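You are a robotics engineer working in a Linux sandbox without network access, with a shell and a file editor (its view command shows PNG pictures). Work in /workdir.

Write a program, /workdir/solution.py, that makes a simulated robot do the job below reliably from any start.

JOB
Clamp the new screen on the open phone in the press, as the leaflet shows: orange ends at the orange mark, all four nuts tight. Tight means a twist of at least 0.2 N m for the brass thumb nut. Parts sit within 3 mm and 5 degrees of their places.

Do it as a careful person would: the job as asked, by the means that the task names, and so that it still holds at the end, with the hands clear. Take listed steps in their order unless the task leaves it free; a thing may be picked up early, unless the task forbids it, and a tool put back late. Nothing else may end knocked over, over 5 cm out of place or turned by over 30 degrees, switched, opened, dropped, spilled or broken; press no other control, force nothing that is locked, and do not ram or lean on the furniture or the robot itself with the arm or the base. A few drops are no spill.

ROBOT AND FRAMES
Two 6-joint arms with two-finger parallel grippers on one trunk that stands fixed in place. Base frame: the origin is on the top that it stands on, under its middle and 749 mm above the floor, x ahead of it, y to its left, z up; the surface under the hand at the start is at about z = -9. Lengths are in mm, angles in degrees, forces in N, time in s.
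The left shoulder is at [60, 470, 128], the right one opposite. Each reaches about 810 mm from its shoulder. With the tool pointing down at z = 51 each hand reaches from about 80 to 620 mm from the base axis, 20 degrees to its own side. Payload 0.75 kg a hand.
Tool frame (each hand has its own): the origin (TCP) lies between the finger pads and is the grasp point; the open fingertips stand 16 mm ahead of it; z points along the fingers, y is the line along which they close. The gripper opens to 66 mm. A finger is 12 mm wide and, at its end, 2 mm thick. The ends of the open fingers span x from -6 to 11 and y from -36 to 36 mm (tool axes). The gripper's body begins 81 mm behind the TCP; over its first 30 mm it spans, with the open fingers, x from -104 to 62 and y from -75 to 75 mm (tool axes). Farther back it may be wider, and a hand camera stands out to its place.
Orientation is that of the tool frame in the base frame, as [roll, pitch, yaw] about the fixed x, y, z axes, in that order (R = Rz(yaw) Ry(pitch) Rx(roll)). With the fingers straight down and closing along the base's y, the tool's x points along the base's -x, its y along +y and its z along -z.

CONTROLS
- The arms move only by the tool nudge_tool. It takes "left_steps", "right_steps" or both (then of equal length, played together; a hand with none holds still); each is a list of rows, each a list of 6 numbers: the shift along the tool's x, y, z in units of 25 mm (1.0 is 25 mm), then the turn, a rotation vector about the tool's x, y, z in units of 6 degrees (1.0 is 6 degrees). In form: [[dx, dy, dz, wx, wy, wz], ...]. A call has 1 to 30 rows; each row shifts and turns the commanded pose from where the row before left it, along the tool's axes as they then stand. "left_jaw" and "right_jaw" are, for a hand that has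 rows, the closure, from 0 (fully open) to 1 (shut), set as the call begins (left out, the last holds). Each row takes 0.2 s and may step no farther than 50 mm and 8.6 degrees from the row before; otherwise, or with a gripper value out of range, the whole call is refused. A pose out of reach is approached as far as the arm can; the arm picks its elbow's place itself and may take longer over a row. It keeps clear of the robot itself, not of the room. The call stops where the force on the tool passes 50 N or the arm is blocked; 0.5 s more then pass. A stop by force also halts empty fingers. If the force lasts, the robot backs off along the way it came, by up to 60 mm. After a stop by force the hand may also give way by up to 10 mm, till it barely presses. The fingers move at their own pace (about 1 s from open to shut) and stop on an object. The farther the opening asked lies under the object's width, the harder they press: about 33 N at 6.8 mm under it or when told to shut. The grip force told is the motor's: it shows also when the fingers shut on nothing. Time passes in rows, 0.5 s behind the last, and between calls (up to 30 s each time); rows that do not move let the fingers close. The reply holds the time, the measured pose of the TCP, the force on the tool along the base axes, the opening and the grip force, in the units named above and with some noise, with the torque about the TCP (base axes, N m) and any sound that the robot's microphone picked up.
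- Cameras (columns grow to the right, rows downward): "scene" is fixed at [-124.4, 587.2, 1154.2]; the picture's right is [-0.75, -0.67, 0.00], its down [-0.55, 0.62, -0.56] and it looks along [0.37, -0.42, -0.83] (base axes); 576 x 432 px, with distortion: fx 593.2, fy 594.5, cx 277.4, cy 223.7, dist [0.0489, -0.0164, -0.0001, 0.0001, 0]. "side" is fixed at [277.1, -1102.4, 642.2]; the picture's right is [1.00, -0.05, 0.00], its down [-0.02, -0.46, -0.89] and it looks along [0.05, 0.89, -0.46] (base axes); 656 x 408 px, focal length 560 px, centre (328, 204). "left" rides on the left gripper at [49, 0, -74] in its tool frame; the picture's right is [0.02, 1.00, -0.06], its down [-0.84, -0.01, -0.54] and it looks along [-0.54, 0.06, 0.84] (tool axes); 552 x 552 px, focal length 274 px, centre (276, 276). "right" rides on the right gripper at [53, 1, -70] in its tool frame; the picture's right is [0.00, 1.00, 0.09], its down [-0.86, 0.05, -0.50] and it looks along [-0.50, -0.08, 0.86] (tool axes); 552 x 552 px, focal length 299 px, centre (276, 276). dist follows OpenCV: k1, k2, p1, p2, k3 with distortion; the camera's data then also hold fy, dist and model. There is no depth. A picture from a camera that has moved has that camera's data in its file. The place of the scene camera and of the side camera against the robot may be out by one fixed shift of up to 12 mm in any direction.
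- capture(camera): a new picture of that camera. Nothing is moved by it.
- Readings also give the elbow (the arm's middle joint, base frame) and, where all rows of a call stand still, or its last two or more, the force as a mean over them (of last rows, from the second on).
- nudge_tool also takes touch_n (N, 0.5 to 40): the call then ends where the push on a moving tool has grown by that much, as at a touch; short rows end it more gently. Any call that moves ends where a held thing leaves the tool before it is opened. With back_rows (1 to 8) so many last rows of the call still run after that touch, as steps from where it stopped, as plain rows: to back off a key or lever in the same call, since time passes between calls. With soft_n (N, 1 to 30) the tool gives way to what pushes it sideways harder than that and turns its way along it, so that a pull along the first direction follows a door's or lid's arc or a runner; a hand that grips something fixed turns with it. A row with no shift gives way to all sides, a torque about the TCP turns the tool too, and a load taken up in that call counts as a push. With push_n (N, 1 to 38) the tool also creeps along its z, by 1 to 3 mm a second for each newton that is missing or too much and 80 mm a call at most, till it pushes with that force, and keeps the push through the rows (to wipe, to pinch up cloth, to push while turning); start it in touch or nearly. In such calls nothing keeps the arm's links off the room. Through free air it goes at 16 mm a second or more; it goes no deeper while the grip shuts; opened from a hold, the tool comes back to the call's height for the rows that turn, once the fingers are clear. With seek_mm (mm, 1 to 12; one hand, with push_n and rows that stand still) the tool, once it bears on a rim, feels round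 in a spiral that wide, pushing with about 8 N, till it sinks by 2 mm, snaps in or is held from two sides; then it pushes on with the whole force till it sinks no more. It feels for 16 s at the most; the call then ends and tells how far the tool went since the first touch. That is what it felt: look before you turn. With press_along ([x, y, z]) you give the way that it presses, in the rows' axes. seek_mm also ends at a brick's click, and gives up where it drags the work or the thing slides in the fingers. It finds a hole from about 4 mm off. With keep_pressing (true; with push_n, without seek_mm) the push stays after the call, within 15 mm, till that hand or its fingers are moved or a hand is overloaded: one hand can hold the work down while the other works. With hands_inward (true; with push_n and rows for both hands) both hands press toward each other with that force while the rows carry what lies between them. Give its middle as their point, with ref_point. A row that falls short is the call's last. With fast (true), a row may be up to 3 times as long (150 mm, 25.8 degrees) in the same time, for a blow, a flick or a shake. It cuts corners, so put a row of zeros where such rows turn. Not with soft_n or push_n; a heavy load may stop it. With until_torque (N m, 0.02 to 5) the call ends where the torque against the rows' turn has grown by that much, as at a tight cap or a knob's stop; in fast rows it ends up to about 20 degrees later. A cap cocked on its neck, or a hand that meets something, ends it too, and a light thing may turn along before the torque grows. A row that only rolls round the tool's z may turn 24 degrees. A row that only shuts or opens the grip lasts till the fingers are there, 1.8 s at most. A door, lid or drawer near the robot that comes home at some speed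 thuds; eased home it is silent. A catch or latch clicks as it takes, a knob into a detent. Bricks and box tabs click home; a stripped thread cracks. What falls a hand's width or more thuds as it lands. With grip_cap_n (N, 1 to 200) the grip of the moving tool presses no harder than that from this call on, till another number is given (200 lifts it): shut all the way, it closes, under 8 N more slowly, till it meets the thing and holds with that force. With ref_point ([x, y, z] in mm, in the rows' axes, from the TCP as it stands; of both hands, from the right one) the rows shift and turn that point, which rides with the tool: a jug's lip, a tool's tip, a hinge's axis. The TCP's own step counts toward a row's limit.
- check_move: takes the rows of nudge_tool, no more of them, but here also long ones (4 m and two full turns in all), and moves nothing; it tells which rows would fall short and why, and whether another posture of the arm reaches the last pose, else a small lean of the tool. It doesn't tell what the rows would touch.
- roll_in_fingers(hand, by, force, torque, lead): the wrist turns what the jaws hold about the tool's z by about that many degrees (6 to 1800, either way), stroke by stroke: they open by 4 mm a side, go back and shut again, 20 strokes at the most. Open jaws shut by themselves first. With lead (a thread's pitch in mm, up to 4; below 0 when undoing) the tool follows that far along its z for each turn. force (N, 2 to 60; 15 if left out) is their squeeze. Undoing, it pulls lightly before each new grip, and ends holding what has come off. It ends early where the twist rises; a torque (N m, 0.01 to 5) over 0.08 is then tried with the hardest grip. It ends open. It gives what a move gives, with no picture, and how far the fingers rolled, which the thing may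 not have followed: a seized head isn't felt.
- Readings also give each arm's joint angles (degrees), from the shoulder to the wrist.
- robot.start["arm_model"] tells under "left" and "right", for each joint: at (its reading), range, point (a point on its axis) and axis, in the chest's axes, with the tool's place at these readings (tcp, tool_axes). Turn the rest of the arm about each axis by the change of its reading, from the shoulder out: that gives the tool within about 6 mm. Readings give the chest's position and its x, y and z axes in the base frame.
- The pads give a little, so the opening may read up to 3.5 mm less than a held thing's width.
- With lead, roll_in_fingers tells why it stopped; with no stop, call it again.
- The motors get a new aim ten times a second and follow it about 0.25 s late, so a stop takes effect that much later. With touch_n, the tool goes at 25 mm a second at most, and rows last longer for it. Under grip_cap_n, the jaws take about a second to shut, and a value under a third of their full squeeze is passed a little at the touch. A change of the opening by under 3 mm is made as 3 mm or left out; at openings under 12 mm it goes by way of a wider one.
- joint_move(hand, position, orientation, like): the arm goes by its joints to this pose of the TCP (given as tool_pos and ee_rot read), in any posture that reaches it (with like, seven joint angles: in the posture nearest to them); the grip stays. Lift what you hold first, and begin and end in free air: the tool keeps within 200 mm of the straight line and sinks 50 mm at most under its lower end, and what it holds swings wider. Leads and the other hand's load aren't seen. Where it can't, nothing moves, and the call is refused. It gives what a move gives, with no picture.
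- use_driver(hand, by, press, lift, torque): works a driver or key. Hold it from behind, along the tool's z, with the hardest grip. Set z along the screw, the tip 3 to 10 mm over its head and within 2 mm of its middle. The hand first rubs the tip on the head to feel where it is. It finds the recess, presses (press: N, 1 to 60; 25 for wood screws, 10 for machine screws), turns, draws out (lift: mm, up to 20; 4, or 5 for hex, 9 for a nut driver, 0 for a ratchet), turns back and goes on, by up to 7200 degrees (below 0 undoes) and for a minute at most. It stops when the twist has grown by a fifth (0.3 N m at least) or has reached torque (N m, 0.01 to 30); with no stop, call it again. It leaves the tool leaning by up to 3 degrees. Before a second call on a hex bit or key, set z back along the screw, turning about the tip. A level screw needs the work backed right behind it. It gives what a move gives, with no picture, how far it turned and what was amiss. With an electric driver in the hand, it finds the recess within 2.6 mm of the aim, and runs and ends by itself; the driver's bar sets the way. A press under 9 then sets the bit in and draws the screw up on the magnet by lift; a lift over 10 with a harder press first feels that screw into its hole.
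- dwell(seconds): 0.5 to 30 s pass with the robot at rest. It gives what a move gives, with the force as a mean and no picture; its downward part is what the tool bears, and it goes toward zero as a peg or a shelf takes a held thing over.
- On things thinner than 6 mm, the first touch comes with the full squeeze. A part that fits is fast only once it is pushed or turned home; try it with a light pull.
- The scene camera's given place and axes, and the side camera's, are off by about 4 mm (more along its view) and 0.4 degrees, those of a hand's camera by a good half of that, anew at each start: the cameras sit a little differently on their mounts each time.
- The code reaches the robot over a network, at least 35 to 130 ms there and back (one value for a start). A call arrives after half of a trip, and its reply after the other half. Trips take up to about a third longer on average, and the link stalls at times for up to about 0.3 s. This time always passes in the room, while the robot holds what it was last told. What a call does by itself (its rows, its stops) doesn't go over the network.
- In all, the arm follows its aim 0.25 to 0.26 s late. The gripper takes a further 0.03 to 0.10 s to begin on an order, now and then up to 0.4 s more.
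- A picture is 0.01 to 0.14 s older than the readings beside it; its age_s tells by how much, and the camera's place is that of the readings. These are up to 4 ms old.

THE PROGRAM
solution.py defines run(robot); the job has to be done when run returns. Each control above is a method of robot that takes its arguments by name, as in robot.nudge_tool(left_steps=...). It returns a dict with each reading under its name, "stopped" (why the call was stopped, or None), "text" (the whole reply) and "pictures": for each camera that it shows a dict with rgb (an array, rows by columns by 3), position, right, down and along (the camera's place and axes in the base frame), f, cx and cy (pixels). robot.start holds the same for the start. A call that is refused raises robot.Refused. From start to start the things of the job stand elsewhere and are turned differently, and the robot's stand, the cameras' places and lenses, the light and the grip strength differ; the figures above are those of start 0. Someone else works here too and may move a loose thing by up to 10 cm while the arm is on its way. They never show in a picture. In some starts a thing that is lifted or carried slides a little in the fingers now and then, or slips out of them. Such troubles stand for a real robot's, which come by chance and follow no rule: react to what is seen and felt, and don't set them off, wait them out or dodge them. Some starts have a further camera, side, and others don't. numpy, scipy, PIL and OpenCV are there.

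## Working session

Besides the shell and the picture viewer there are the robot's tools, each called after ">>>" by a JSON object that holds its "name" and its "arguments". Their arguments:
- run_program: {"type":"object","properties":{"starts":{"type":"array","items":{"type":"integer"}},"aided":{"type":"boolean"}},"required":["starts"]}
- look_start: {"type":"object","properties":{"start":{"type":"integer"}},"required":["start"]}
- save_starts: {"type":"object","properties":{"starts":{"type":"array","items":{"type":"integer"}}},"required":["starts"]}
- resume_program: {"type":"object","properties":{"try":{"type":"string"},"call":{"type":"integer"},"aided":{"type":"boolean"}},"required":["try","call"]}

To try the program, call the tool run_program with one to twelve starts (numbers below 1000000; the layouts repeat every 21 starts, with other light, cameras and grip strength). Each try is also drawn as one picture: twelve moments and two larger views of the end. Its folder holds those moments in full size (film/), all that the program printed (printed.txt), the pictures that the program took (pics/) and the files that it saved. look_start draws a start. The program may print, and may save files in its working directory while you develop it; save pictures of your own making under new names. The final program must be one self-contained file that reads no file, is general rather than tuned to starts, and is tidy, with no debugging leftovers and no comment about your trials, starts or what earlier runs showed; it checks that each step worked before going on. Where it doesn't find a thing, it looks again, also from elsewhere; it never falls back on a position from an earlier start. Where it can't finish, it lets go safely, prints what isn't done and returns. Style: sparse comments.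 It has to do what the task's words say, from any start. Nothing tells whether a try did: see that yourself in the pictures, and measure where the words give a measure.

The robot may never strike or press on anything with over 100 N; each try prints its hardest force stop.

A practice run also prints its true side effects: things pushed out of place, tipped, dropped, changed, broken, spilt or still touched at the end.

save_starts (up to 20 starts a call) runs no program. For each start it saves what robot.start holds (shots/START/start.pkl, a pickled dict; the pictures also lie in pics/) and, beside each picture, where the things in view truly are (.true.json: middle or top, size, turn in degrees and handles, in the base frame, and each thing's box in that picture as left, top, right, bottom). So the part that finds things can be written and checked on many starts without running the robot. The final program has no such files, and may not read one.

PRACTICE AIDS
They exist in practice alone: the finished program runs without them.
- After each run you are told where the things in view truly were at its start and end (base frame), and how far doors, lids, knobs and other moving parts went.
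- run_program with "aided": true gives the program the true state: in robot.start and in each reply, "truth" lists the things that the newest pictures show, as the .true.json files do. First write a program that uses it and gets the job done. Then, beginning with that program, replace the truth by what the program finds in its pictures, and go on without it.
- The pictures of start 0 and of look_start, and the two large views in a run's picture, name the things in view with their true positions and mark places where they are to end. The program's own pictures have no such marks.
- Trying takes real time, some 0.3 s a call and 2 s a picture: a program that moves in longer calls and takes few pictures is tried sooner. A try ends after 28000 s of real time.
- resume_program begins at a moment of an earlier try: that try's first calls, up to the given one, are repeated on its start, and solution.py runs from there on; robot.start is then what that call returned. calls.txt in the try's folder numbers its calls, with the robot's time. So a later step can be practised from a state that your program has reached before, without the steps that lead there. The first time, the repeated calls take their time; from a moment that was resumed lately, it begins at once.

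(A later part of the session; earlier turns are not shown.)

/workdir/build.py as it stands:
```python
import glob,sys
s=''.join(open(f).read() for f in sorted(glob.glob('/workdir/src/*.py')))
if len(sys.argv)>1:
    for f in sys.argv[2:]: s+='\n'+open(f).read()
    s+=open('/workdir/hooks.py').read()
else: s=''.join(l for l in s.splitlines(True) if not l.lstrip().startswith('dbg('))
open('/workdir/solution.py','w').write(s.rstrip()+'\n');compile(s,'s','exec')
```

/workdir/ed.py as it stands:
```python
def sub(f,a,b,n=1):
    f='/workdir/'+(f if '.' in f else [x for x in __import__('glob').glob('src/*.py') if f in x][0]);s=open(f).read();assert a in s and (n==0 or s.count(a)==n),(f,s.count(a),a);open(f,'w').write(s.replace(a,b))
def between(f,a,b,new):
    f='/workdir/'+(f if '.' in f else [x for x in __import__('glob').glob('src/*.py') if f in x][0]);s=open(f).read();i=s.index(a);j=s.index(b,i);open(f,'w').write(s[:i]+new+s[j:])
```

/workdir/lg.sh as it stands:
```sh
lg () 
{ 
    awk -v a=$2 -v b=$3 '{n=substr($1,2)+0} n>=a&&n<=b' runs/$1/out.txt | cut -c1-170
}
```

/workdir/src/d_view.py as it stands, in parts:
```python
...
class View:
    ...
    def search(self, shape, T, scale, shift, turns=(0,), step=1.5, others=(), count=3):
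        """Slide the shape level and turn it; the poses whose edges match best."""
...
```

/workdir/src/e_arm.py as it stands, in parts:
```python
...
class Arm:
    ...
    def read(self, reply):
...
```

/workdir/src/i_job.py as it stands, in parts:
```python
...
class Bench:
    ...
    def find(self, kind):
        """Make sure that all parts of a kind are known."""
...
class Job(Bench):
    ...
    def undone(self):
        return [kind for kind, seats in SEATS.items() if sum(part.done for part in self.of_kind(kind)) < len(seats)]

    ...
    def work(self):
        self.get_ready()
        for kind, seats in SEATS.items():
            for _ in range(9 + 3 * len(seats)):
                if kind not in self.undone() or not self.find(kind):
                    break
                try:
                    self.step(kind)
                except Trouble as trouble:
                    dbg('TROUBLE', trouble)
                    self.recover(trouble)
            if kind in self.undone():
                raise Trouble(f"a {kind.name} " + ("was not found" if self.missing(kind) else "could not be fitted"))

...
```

>>> {"name": "run_program", "arguments": {"starts": [0,1,19], "aided": true}}

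```text
start 0: the program ran to its end; ended at 1332 s after 919 calls; force stops 0; side effects: none; picture: runs/020_start0/film.png
truly, at the start (base frame, mm): press base middle [345.0, -33.0, 23.0], turned -67.0 degrees; blue end nest middle [196.0, 8.0, 5.0], turned 150.0 degrees; blue end nest middle [338.0, 141.0, 5.0], turned -86.0 degrees; red bed block middle [477.0, 190.0, -5.0], turned -119.0 degrees; open phone body middle [267.0, -284.0, 5.0], turned -102.0 degrees; new screen middle [364.0, -268.0, 3.0], turned 102.0 degrees; green rubber pad middle [494.0, -65.0, -5.0], turned -88.0 degrees; pressure plate middle [447.0, -253.0, 5.0], turned -63.0 degrees; black cross bar middle [190.0, -86.0, -5.0], turned -125.0 degrees; black cross bar middle [441.0, 337.0, -5.0], turned 180.0 degrees; brass thumb nut middle [209.0, 168.0, -2.0], turned 140.0 degrees; brass thumb nut middle [116.0, 207.0, -2.0], turned 150.0 degrees; brass thumb nut middle [251.0, 194.0, -2.0], turned -6.0 degrees; brass thumb nut middle [406.0, 194.0, -2.0], turned -175.0 degrees; leaflet middle [643.0, -13.0, 132.0], turned -85.0 degrees; ribbed rest middle [360.0, -269.0, -4.0], turned -79.0 degrees
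truly, at the end (base frame, mm): press base middle [346.0, -32.0, 23.0], turned -67.0 degrees; blue end nest middle [369.0, -87.0, 19.0], turned -67.0 degrees; blue end nest middle [323.0, 23.0, 19.0], turned 113.0 degrees; red bed block middle [346.0, -32.0, 9.0], turned 113.0 degrees; open phone body middle [346.0, -33.0, 16.0], turned -68.0 degrees; new screen middle [346.0, -32.0, 21.0], turned -67.0 degrees; green rubber pad middle [345.0, -32.0, 26.0], turned -67.0 degrees; pressure plate middle [346.0, -33.0, 33.0], turned -67.0 degrees; black cross bar middle [360.0, -67.0, 42.0], turned 113.0 degrees; black cross bar middle [331.0, 2.0, 42.0], turned 113.0 degrees; brass thumb nut middle [317.0, -85.0, 53.0], turned 153.0 degrees; brass thumb nut middle [404.0, -49.0, 53.0], turned -86.0 degrees; brass thumb nut middle [374.0, 21.0, 53.0], turned -97.0 degrees; brass thumb nut middle [288.0, -15.0, 53.0], turned -84.0 degrees; silver shield can middle [275.0, -501.0, 4.0], turned -78.0 degrees; brown link board middle [333.0, -530.0, 3.0], turned -78.0 degrees

start 1: the program ran to its end; ended at 496 s after 367 calls; force stops 0; side effects: none; picture: runs/020_start1/film.png
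truly, at the start (base frame, mm): press base middle [293.0, 77.0, 25.0], turned 93.0 degrees; blue end nest middle [183.0, -7.0, 8.0], turned -144.0 degrees; blue end nest middle [28.0, 316.0, 8.0], turned -161.0 degrees; red bed block middle [122.0, 88.0, -2.0], turned -69.0 degrees; open phone body middle [259.0, -181.0, 9.0], turned -90.0 degrees; new screen middle [342.0, -173.0, 7.0], turned 106.0 degrees; green rubber pad middle [417.0, 55.0, -2.0], turned -73.0 degrees; pressure plate middle [441.0, -162.0, 9.0], turned 115.0 degrees; black cross bar middle [252.0, 252.0, -2.0], turned -70.0 degrees; black cross bar middle [266.0, 438.0, -2.0], turned 32.0 degrees; brass thumb nut middle [205.0, 290.0, 1.0], turned 82.0 degrees; brass thumb nut middle [89.0, 340.0, 1.0], turned 159.0 degrees; brass thumb nut middle [358.0, 288.0, 1.0], turned 173.0 degrees; brass thumb nut middle [175.0, 377.0, 1.0], turned -23.0 degrees; green main board middle [401.0, -454.0, 7.0], turned -67.0 degrees; brown link board middle [326.0, -439.0, 5.0], turned -67.0 degrees
truly, at the end (base frame, mm): press base middle [293.0, 77.0, 25.0], turned 93.0 degrees; blue end nest middle [290.0, 135.0, 22.0], turned 93.0 degrees; blue end nest middle [296.0, 19.0, 22.0], turned -87.0 degrees; red bed block middle [294.0, 78.0, 11.0], turned -87.0 degrees; open phone body middle [293.0, 78.0, 19.0], turned 93.0 degrees; new screen middle [293.0, 76.0, 23.0], turned 93.0 degrees; green rubber pad middle [294.0, 78.0, 29.0], turned -87.0 degrees; pressure plate middle [293.0, 76.0, 35.0], turned 93.0 degrees; black cross bar middle [252.0, 252.0, -2.0], turned -70.0 degrees; black cross bar middle [266.0, 438.0, -2.0], turned 32.0 degrees; brass thumb nut middle [205.0, 290.0, 1.0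], turned 82.0 degrees; brass thumb nut middle [89.0, 340.0, 1.0], turned 159.0 degrees; brass thumb nut middle [358.0, 288.0, 1.0], turned 173.0 degrees; brass thumb nut middle [175.0, 377.0, 1.0], turned -23.0 degrees; white sim reader middle [295.0, -494.0, 6.0], turned -67.0 degrees; brown link board middle [326.0, -439.0, 5.0], turned -67.0 degrees
CRASH

start 19: the program ran to its end; ended at 1334 s after 874 calls; force stops 0; side effects: none; picture: runs/020_start19/film.png
truly, at the start (base frame, mm): press base middle [263.0, 58.0, 26.0], turned -122.0 degrees; blue end nest middle [257.0, 409.0, 10.0], turned 43.0 degrees; blue end nest middle [406.0, 157.0, 10.0], turned -101.0 degrees; red bed block middle [421.0, 359.0, 0.0], turned 102.0 degrees; open phone body middle [165.0, -176.0, 11.0], turned -99.0 degrees; new screen middle [250.0, -191.0, 9.0], turned 59.0 degrees; green rubber pad middle [426.0, -22.0, 0.0], turned -90.0 degrees; pressure plate middle [342.0, -205.0, 10.0], turned 78.0 degrees; black cross bar middle [89.0, 333.0, 0.0], turned 122.0 degrees; black cross bar middle [303.0, 214.0, 0.0], turned 89.0 degrees; brass thumb nut middle [106.0, 213.0, 3.0], turned 172.0 degrees; brass thumb nut middle [263.0, 284.0, 3.0], turned 66.0 degrees; brass thumb nut middle [163.0, 220.0, 3.0], turned -23.0 degrees; brass thumb nut middle [311.0, 288.0, 3.0], turned 172.0 degrees; ribbed rest middle [250.0, -188.0, 1.0], turned -98.0 degrees; frame glue carton middle [515.0, 430.0, 33.0], turned -58.0 degrees
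truly, at the end (base frame, mm): press base middle [263.0, 58.0, 26.0], turned -123.0 degrees; blue end nest middle [295.0, 107.0, 23.0], turned 57.0 degrees; blue end nest middle [232.0, 9.0, 23.0], turned -123.0 degrees; red bed block middle [264.0, 58.0, 13.0], turned -123.0 degrees; open phone body middle [264.0, 57.0, 21.0], turned -123.0 degrees; new screen middle [263.0, 58.0, 25.0], turned -123.0 degrees; green rubber pad middle [264.0, 58.0, 30.0], turned 57.0 degrees; pressure plate middle [263.0, 58.0, 37.0], turned 57.0 degrees; black cross bar middle [283.0, 88.0, 45.0], turned 57.0 degrees; black cross bar middle [244.0, 26.0, 45.0], turned 57.0 degrees; brass thumb nut middle [322.0, 64.0, 56.0], turned -46.0 degrees; brass thumb nut middle [282.0, 2.0, 56.0], turned -151.0 degrees; brass thumb nut middle [245.0, 113.0, 56.0], turned 112.0 degrees; brass thumb nut middle [205.0, 51.0, 56.0], turned 103.0 degrees; brown link board middle [271.0, -460.0, 8.0], turned -72.0 degrees; green main board middle [352.0, -479.0, 9.0], turned -72.0 degrees
```

```bash
cd /workdir; tail -25 runs/020_start1/out.txt | cut -c1-200; for k in 0 19; do echo == $k; grep -E "TROUBLE|HUNT|SLID|stroke|reply|REFUSED|cpu|nut down" runs/020_start$k/out.txt | cut -c1-230; done
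```

```text
[352] CONFIRM plate 0.67 [-1.91  0.08 -0.31  0.1  -0.72 -0.01] TRUE [-1.   0.   1.4] yaw 0 tilt 0 base [293.0, 77.0] 93.0
[352] TROUBLE the plate is not where it was
[367] base 0.76 0.58 265 [ 0.49 -0.11 -0.02 -0.02 -0.07  0.  ]
[367] base 0.66 0.58 274 [ 0.87  0.09 -0.05  0.05 -0.14  0.02]
[367] base 0.73 0.35 233 [ 0.71 -0.17 -0.62 -0.04 -0.15 -0.04]
[367] HUNT plate [  0.72   0.77   0.72 418.8 ] [290.  74.  36.] yaw 92 tilt 1 from [291.  73.  33.] TRUE [([293.0, 76.0, 35.0], 93.0, 0)]
[367] Traceback (most recent call last):
  File "solution.py", line 1888, in run
    try: _run(SPY)
         ~~~~^^^^^
  File "solution.py", line 1857, in run
    job.work()
    ~~~~~~~~^^
  File "solution.py", line 1836, in work
    self.step(kind)
    ~~~~~~~~~^^^^^^
  File "solution.py", line 1778, in step
    part, index, way = self.next_move(kind)
                       ~~~~~~~~~~~~~~^^^^^^
  File "solution.py", line 1763, in next_move
    part, index = min(pairs, key=lambda pair: (footprint_gap(PRESS, self.base, self.scale, pair[0].T[:3, 3]) > 20, ways[pair].cost))
                  ~~~^^^^^^^^^^^^^^^^^^^^^^^^^^^^^^^^^^^^^^^^^^^^^^^^^^^^^^^^^^^^^^^^^^^^^^^^^^^^^^^^^^^^^^^^^^^^^^^^^^^^^^^^^^^^^^^
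ValueError: min() iterable argument is empty

[367] cpu 79 t 495.9
== 0
[432] load [0.51 0.76] 39 [ 0.67 -0.12  0.13 -0.06 -0.18 -0.  ] SLID [ 0.89 -0.03 -0.35 -0.76 -3.82 -0.  ] 25.3
[432] nut down [ 0.13 -1.43 -1.82  0.1  -0.04 -0.05] TRUE [-0.1 -0.8 -3.9] yaw 15 tilt 6 base [346.0, -33.0] -67.0
[477] stroke 1240.0 [0.06 0.06 0.04 0.08 0.08 0.12 0.07 0.12 0.07 0.09 0.07 0.12 0.11 0.08] [] 25.8 33.4
[499] stroke 1520.0 [0.07 0.1  0.07 0.05 0.11 0.09 0.09 0.09 0.12 0.07 0.09 0.07 0.08 0.1 ] [] 25.2 32.9
[518] stroke 1800.0 [0.04 0.09 0.05 0.02 0.02 0.06 0.02 0.1  0.07 0.07 0.06 0.04 0.09 0.1 ] [] 25.3 32.9
[531] stroke 1940.0 [0.1  0.07 0.07 0.06 0.04 0.09 0.1  0.07 0.06 0.03 0.09 0.07 0.17 0.21] [0.45] 25.3 33.6
[563] nut down [ 0.67 -0.11 -2.22  0.28  0.07 -0.21] TRUE [-0.4 -0.1 -2.9] yaw 112 tilt 0 base [345.0, -32.0] -67.0
[609] stroke 1240.0 [0.04 0.06 0.12 0.06 0.1  0.07 0.08 0.06 0.1  0.04 0.07 0.01 0.09 0.08] [] 25.6 32.7
[631] stroke 1520.0 [0.07 0.05 0.05 0.09 0.06 0.06 0.07 0.04 0.06 0.08 0.1  0.08 0.09 0.08] [] 25.8 33.6
[642] stroke 1600.0 [0.06 0.06 0.07 0.04 0.06 0.08 0.1  0.08 0.09 0.08 0.08 0.05 0.02 0.06] [0.25 0.42] 25.2 32.9
[704] nut down [-0.82 -0.48 -2.33 -0.02  0.15  0.08] TRUE [-0.1 -0.5 -2.9] yaw -12 tilt 0 base [345.0, -32.0] -67.0
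[743] stroke 1240.0 [0.09 0.04 0.04 0.05 0.09 0.1  0.05 0.08 0.06 0.07 0.06 0.04 0.06 0.07] [] 25.9 33.2
[761] stroke 1520.0 [0.02 0.07 0.08 0.   0.09 0.04 0.11 0.06 0.05 0.06 0.09 0.07 0.05 0.04] [] 25.2 33.1
[772] stroke 1600.0 [0.09 0.04 0.11 0.06 0.05 0.06 0.09 0.07 0.05 0.04 0.07 0.12 0.05 0.08] [0.19 0.25 0.37] 25.1 33.0
[833] load [0.68 0.77] 39 [ 0.96 -0.04  0.46 -0.02 -0.07 -0.  ] SLID [ 1.5  -0.02 -0.17 -0.22  0.56 -0.  ] 25.6
[833] nut down [ 1.49 -0.58 -2.85  0.09 -0.09  0.13] TRUE [ 0.4 -0.  -2.9] yaw 113 tilt 0 base [346.0, -32.0] -67.0
[875] stroke 1240.0 [0.05 0.1  0.07 0.06 0.1  0.11 0.06 0.11 0.1  0.08 0.07 0.07 0.04 0.09] [] 25.6 32.8
[894] stroke 1520.0 [0.05 0.08 0.09 0.08 0.07 0.04 0.1  0.08 0.06 0.09 0.07 0.08 0.1  0.05] [] 25.9 33.6
[914] stroke 1740.0 [0.08 0.1  0.05 0.1  0.04 0.07 0.08 0.09 0.1  0.05 0.07 0.12 0.06 0.12] [0.21 0.27 0.3  0.39] 25.2 33.1
[919] cpu 92 t 1331.5
== 19
[98] load [0.75 0.87] 67 [-0.38 -0.21  0.94  0.26 -0.77  0.09] SLID [-0.61 -0.21  1.55  0.5  -1.88  0.17] 33.1
[213] load [0.58 0.65] 246 [ 0.02  0.02 -0.21  0.17 -0.09  0.02] SLID [ 0.41  0.03 -0.58  0.1   0.09  0.06] 55.9
[437] nut down [-1.6  -0.1  -1.65  0.19  0.08 -0.13] TRUE [ 0.3 -0.3 -2.2] yaw 136 tilt 0 base [263.0, 58.0] -122.0
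[481] stroke 1240.0 [0.01 0.11 0.05 0.1  0.11 0.08 0.08 0.06 0.08 0.06 0.09 0.08 0.06 0.04] [] 25.1 33.5
[500] stroke 1520.0 [0.07 0.06 0.02 0.11 0.09 0.03 0.1  0.06 0.07 0.1  0.08 0.11 0.1  0.11] [] 24.6 33.0
[521] stroke 1780.0 [0.11 0.07 0.07 0.06 0.04 0.08 0.08 0.13 0.09 0.07 0.07 0.08 0.05 0.1 ] [0.35 0.33 0.36] 24.4 33.2
[532] TROUBLE the nut has been moved
[539] TROUBLE the nut has been moved
[568] load [0.55 0.7 ] 40 [ 0.13  0.14  0.04  0.01 -0.08  0.  ] SLID [-0.19  0.13  0.69 -0.16 -4.89 -0.  ] 24.6
[568] nut down [-1.35 -0.45 -0.93  0.    0.45 -0.05] TRUE [-0.1 -1.4 -5.1] yaw -107 tilt 9 base [263.0, 58.0] -122.0
[570] nut down [-1.36 -0.73 -0.93  0.17  0.35 -0.35] TRUE [-0.1 -1.4 -5.1] yaw -107 tilt 9 base [263.0, 58.0] -122.0
[583] load [0.61 0.85] 40 [ 0.06 -0.06  0.26  0.01  0.18 -0.  ] SLID [ 0.29 -0.06  0.06  0.07  5.09  0.01] 24.4
[583] nut down [-1.52 -0.07 -1.41  0.07  0.37  0.01] TRUE [ 0.3 -1.2 -2.2] yaw -106 tilt 0 base [264.0, 58.0] -122.0
[625] stroke 1240.0 [0.08 0.06 0.09 0.03 0.07 0.07 0.06 0.09 0.07 0.09 0.04 0.08 0.12 0.07] [] 25.1 32.9
[643] stroke 1520.0 [0.06 0.07 0.05 0.11 0.06 0.12 0.08 0.07 0.08 0.05 0.07 0.07 0.11 0.09] [] 24.4 33.1
[659] stroke 1740.0 [0.07 0.11 0.09 0.04 0.02 0.06 0.07 0.03 0.08 0.09 0.06 0.03 0.1  0.19] [0.36] 24.6 33.6
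[667] stroke 1740.0 [0.07 0.11 0.09 0.04 0.02 0.06 0.07 0.03 0.08 0.09 0.06 0.03 0.1  0.19] [0.51] 24.6 33.3
[697] nut down [ 0.77 -0.59 -2.16 -0.   -0.24 -0.09] TRUE [ 0.6 -0.1 -2.2] yaw 38 tilt 0 base [264.0, 58.0] -122.0
[735] stroke 1240.0 [0.05 0.04 0.08 0.03 0.08 0.11 0.09 0.09 0.08 0.04 0.05 0.01 0.01 0.04] [] 24.8 32.8
[753] stroke 1520.0 [0.07 0.06 0.03 0.1  0.1  0.05 0.07 0.05 0.08 0.04 0.08 0.02 0.05 0.04] [] 24.4 33.0
[764] stroke 1640.0 [0.07 0.05 0.08 0.04 0.08 0.02 0.05 0.04 0.05 0.07 0.05 0.06 0.02 0.09] [0.38] 25.1 34.0
[795] load [0.6  0.73] 40 [ 1.5   0.04  0.7  -0.01 -0.08  0.  ] SLID [ 2.09  0.05  0.01 -0.06  0.38 -0.  ] 25.1
[795] nut down [-1.16  0.57 -2.35 -0.15  0.04 -0.22] TRUE [-0.9 -0.5 -2.2] yaw 34 tilt 0 base [263.0, 58.0] -123.0
[836] stroke 1240.0 [0.03 0.07 0.02 0.05 0.07 0.11 0.07 0.06 0.1  0.05 0.07 0.09 0.08 0.09] [] 24.6 33.1
[855] stroke 1520.0 [0.06 0.04 0.05 0.08 0.04 0.1  0.11 0.09 0.06 0.03 0.03 0.07 0.02 0.05] [] 24.8 32.8
[869] stroke 1620.0 [0.1  0.11 0.09 0.06 0.03 0.03 0.07 0.02 0.05 0.1  0.06 0.03 0.05 0.08] [0.17 0.23 0.32 0.37] 25.1 32.8
[874] cpu 87 t 1334.3
```

```bash
cd /workdir && ls runs/020_start0 runs/020_start0/film; cat runs/020_start0/printed.txt | head; tail -3 runs/020_start0/calls.txt | cut -c1-200; . ./lg.sh; lg 020_start19 520 600; lg 020_start1 320 352
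```

```text
runs/020_start0:
calls.pkl
calls.txt
film
film.png
hunts.pkl
moves.pkl
out.txt
pics
printed.txt
solution.py

runs/020_start0/film:
00_0s.png
01_35s.png
02_77s.png
03_167s.png
04_236s.png
05_324s.png
06_446s.png
07_615s.png
08_801s.png
09_989s.png
10_1159s.png
11_1332s.png
917 1327.4 s joint_move
918 1330.8 s nudge_tool
919 1331.5 s joint_move
[521] stroke 1780.0 [0.11 0.07 0.07 0.06 0.04 0.08 0.08 0.13 0.09 0.07 0.07 0.08 0.05 0.1 ] [0.35 0.33 0.36] 24.4 33.2
[524] === MOVE nut [105.91 212.82  -2.13] 0 1 left (30, 0, 0, 0) 0.0 761.8
[529] locate nut 0.76 0.7 56 [ 0.85 -2.78  1.42  0.   -0.07  0.  ]
[532] locate nut 0.78 0.72 57 [-15.82   0.89   0.88   0.    -0.07   0.  ]
[532] TROUBLE the nut has been moved
[535] === MOVE nut [ 90.95 210.92   0.17] 0 1 left (30, 0, 0, 0) 0.0 781.8
[539] locate nut 0.8 0.74 57 [-35.13   2.74  -0.47  -0.06  -0.01  -0.  ]
[539] TROUBLE the nut has been moved
[542] === MOVE nut [ 55.82 213.66  -0.3 ] 0 1 left (30, 0, 0, 0) 0.0 789.3
[546] locate nut 0.76 0.71 56 [-0.41  0.02  0.3   0.02 -0.05 -0.  ]
[549] locate nut 0.78 0.74 57 [-0.68 -0.33  0.29  0.04 -0.12  0.  ]
[552] locate nut 0.78 0.76 58 [-0.08 -0.12 -0.49  0.05 -0.16 -0.  ]
[554] at grasp [-0.27 -0.12 -0.02  0.01  0.06  0.09] [1.0, -0.8, 1.7]
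[555] width 24.6 26.1 32.9
[558] load [0.79 0.82] 39 [ 0.35 -0.79  0.94 -0.05  0.08 -0.  ] 24.6
[561] base 0.78 0.47 67 [ 0.48  0.67 -0.34  0.64 -0.04  0.1 ]
[561] load [0.78 0.8 ] 39 [-0.02 -0.05  0.14  0.    0.03 -0.  ] 24.6
[564] base 0.72 0.48 54 [ 0.41  0.13 -0.4  -1.06 -0.07 -0.16]
[564] load [0.8  0.81] 39 [ 0.01 -0.03  0.13 -0.01  0.04 -0.  ] 24.6
[566] lined up [-0.14  0.32  2.5   0.15  0.25  0.05] TRUE [2.3 1.3 0.8] yaw -101 tilt 0 base [263.0, 58.0] -122.0
[568] load [0.55 0.7 ] 40 [ 0.13  0.14  0.04  0.01 -0.08  0.  ] SLID [-0.19  0.13  0.69 -0.16 -4.89 -0.  ] 24.6
[568] nut down [-1.35 -0.45 -0.93  0.    0.45 -0.05] TRUE [-0.1 -1.4 -5.1] yaw -107 tilt 9 base [263.0, 58.0] -122.0
[570] load [0.69 0.76] 40 [-0.01  0.01  0.01 -0.   -0.06  0.  ] 24.6
[570] nut down [-1.36 -0.73 -0.93  0.17  0.35 -0.35] TRUE [-0.1 -1.4 -5.1] yaw -107 tilt 9 base [263.0, 58.0] -122.0
[573] base 0.72 0.46 58 [ 0.44  0.43 -0.4  -1.01 -0.22 -0.21]
[573] load [0.73 0.83] 40 [ 0.05 -0.04  0.05 -0.01 -0.09 -0.  ] 24.6
[575] base 0.71 0.46 55 [ 0.17  0.46 -0.24 -1.09  0.03 -0.14]
[575] load [0.72 0.81] 40 [ 0.04 -0.04  0.05 -0.02 -0.08 -0.  ] 24.6
[581] lined up [ 0.28  0.49  2.4   0.15  0.11 -0.06] TRUE [ 1.9 -0.1 -1.3] yaw -107 tilt 8 base [263.0, 58.0] -122.0
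[583] load [0.61 0.85] 40 [ 0.06 -0.06  0.26  0.01  0.18 -0.  ] SLID [ 0.29 -0.06  0.06  0.07  5.09  0.01] 24.4
[583] nut down [-1.52 -0.07 -1.41  0.07  0.37  0.01] TRUE [ 0.3 -1.2 -2.2] yaw -106 tilt 0 base [264.0, 58.0] -122.0
[587] regrip 0.0 0.79 [ 0.58 -1.42  1.55] 0.4 -1.9 TRUE [ 0.3 -1.2 -3.2] yaw 40 tilt 0 base [264.0, 58.0] -122.0
[593] regrip 320.0 0.73 [ 0.33 -0.02 -0.74] 0.1 -2.7 TRUE [-0.4 -1.1 -4.2] yaw 80 tilt 0 base [264.0, 58.0] -122.0
[600] regrip 640.0 0.75 [ 0.1  -0.14 -0.52] 0.2 -3.2 TRUE [-0.4 -1.1 -5.2] yaw 122 tilt 0 base [264.0, 58.0] -122.0
[321] locate plate 0.81 0.75 134 [ 1.17 -3.95  0.22  0.21  0.01  0.14]
[324] locate plate 0.71 0.68 134 [ 0.33 -0.43  1.47  0.4  -0.35 -0.14]
[329] locate plate 0.7 0.56 114 [ 1.22 -0.26 -0.24  0.1   0.42 -0.05]
[334] at grasp [ 0.53 -0.31  0.34  0.03 -0.06  0.06] [0.3, 0.0, -3.8]
[335] width 55.2 55.3 19.1
[338] load [0.73 0.73] 95 [ 0.35  0.26 -0.19 -0.08  0.15 -0.35] 55.2
[341] base 0.61 0.32 80 [-0.34  0.44 -0.7  -0.15 -0.07  0.03]
[341] load [0.66 0.67] 95 [ 0.03 -0.28  0.19 -0.13 -0.34 -0.2 ] 55.2
[344] base 0.61 0.28 118 [ 0.08 -0.1   0.34 -0.   -0.1  -0.04]
[344] load [0.72 0.74] 95 [ 0.1  -0.13 -0.3   0.04  0.14  0.08] 55.2
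[345] lined up [ 0.18 -0.05  6.38 -0.2   0.31 -0.21] TRUE [-1.   0.   8.4] yaw 0 tilt 0 base [293.0, 77.0] 93.0
[347] base 0.61 0.29 119 [ 0.13 -0.02  0.26  0.   -0.05  0.04]
[347] load [0.71 0.74] 95 [ 0.12 -0.1  -0.2   0.05 -0.03  0.06] 55.2
[347] down 0.0 [-0.28  0.18 -0.35 -0.16  0.09  0.02] [4.7, 12.4, -0.9] TRUE [-1.   0.   1.4] yaw 0 tilt 0 base [293.0, 77.0] 93.0
[352] base 0.64 0.3 193 [ 0.01 -0.08 -0.06 -0.14 -0.26 -0.02]
[352] CONFIRM plate 0.67 [-1.91  0.08 -0.31  0.1  -0.72 -0.01] TRUE [-1.   0.   1.4] yaw 0 tilt 0 base [293.0, 77.0] 93.0
[352] TROUBLE the plate is not where it was
```

View /workdir/runs/020_start0/film.png

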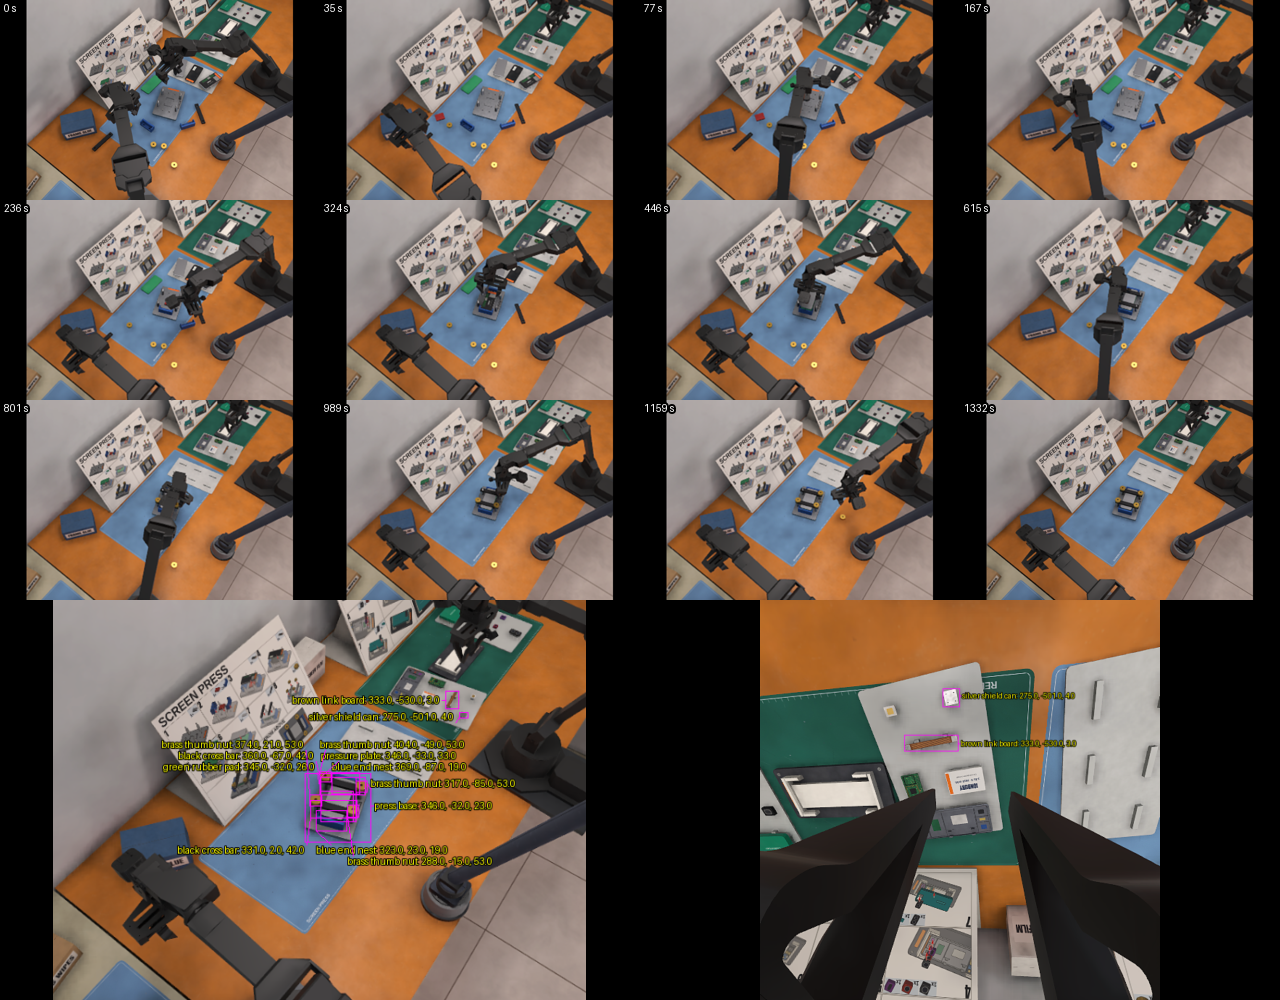

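```bash
cd /workdir && python3 - <<'EOF'
from ed import *
sub('i_job',"if kind not in self.undone() or not self.find(kind):","if not self.find(kind) or kind not in self.undone():")
EOF
cat > sm.py <<'EOF'
# summary of runs: sm.py 021
import sys,glob,re
for D in sorted(sum([glob.glob(f'runs/{a}*') for a in sys.argv[1:]],[]),key=lambda d:(d.split('_')[0],int(d.split('start')[1]))):
    try: L=open(D+'/out.txt').read().split('\n')
    except: continue
    n=lambda s:sum(s in l for l in L)
    print('==',D[5:],'L',int(D.split('start')[1])%21,L[-2][:40],'moves',n('=== MOVE'),'SLID',n('SLID'),'downs',n('] down'),'nutdowns',n('nut down'),'hard',*[re.findall(r'\] (\[[^\]]*\]) \d',l)[-1].replace('0.','.') for l in L if 'stroke' in l and '[]' not in l],open(D+'/printed.txt').read()[:200].strip())
    for l in L:
        if re.search('TROUBLE|HUNT|REFUSED|reply|Error',l): print('   ',re.sub(' +',' ',l)[:190])
EOF
python3 build.py dev
```

```text
(no output)
```

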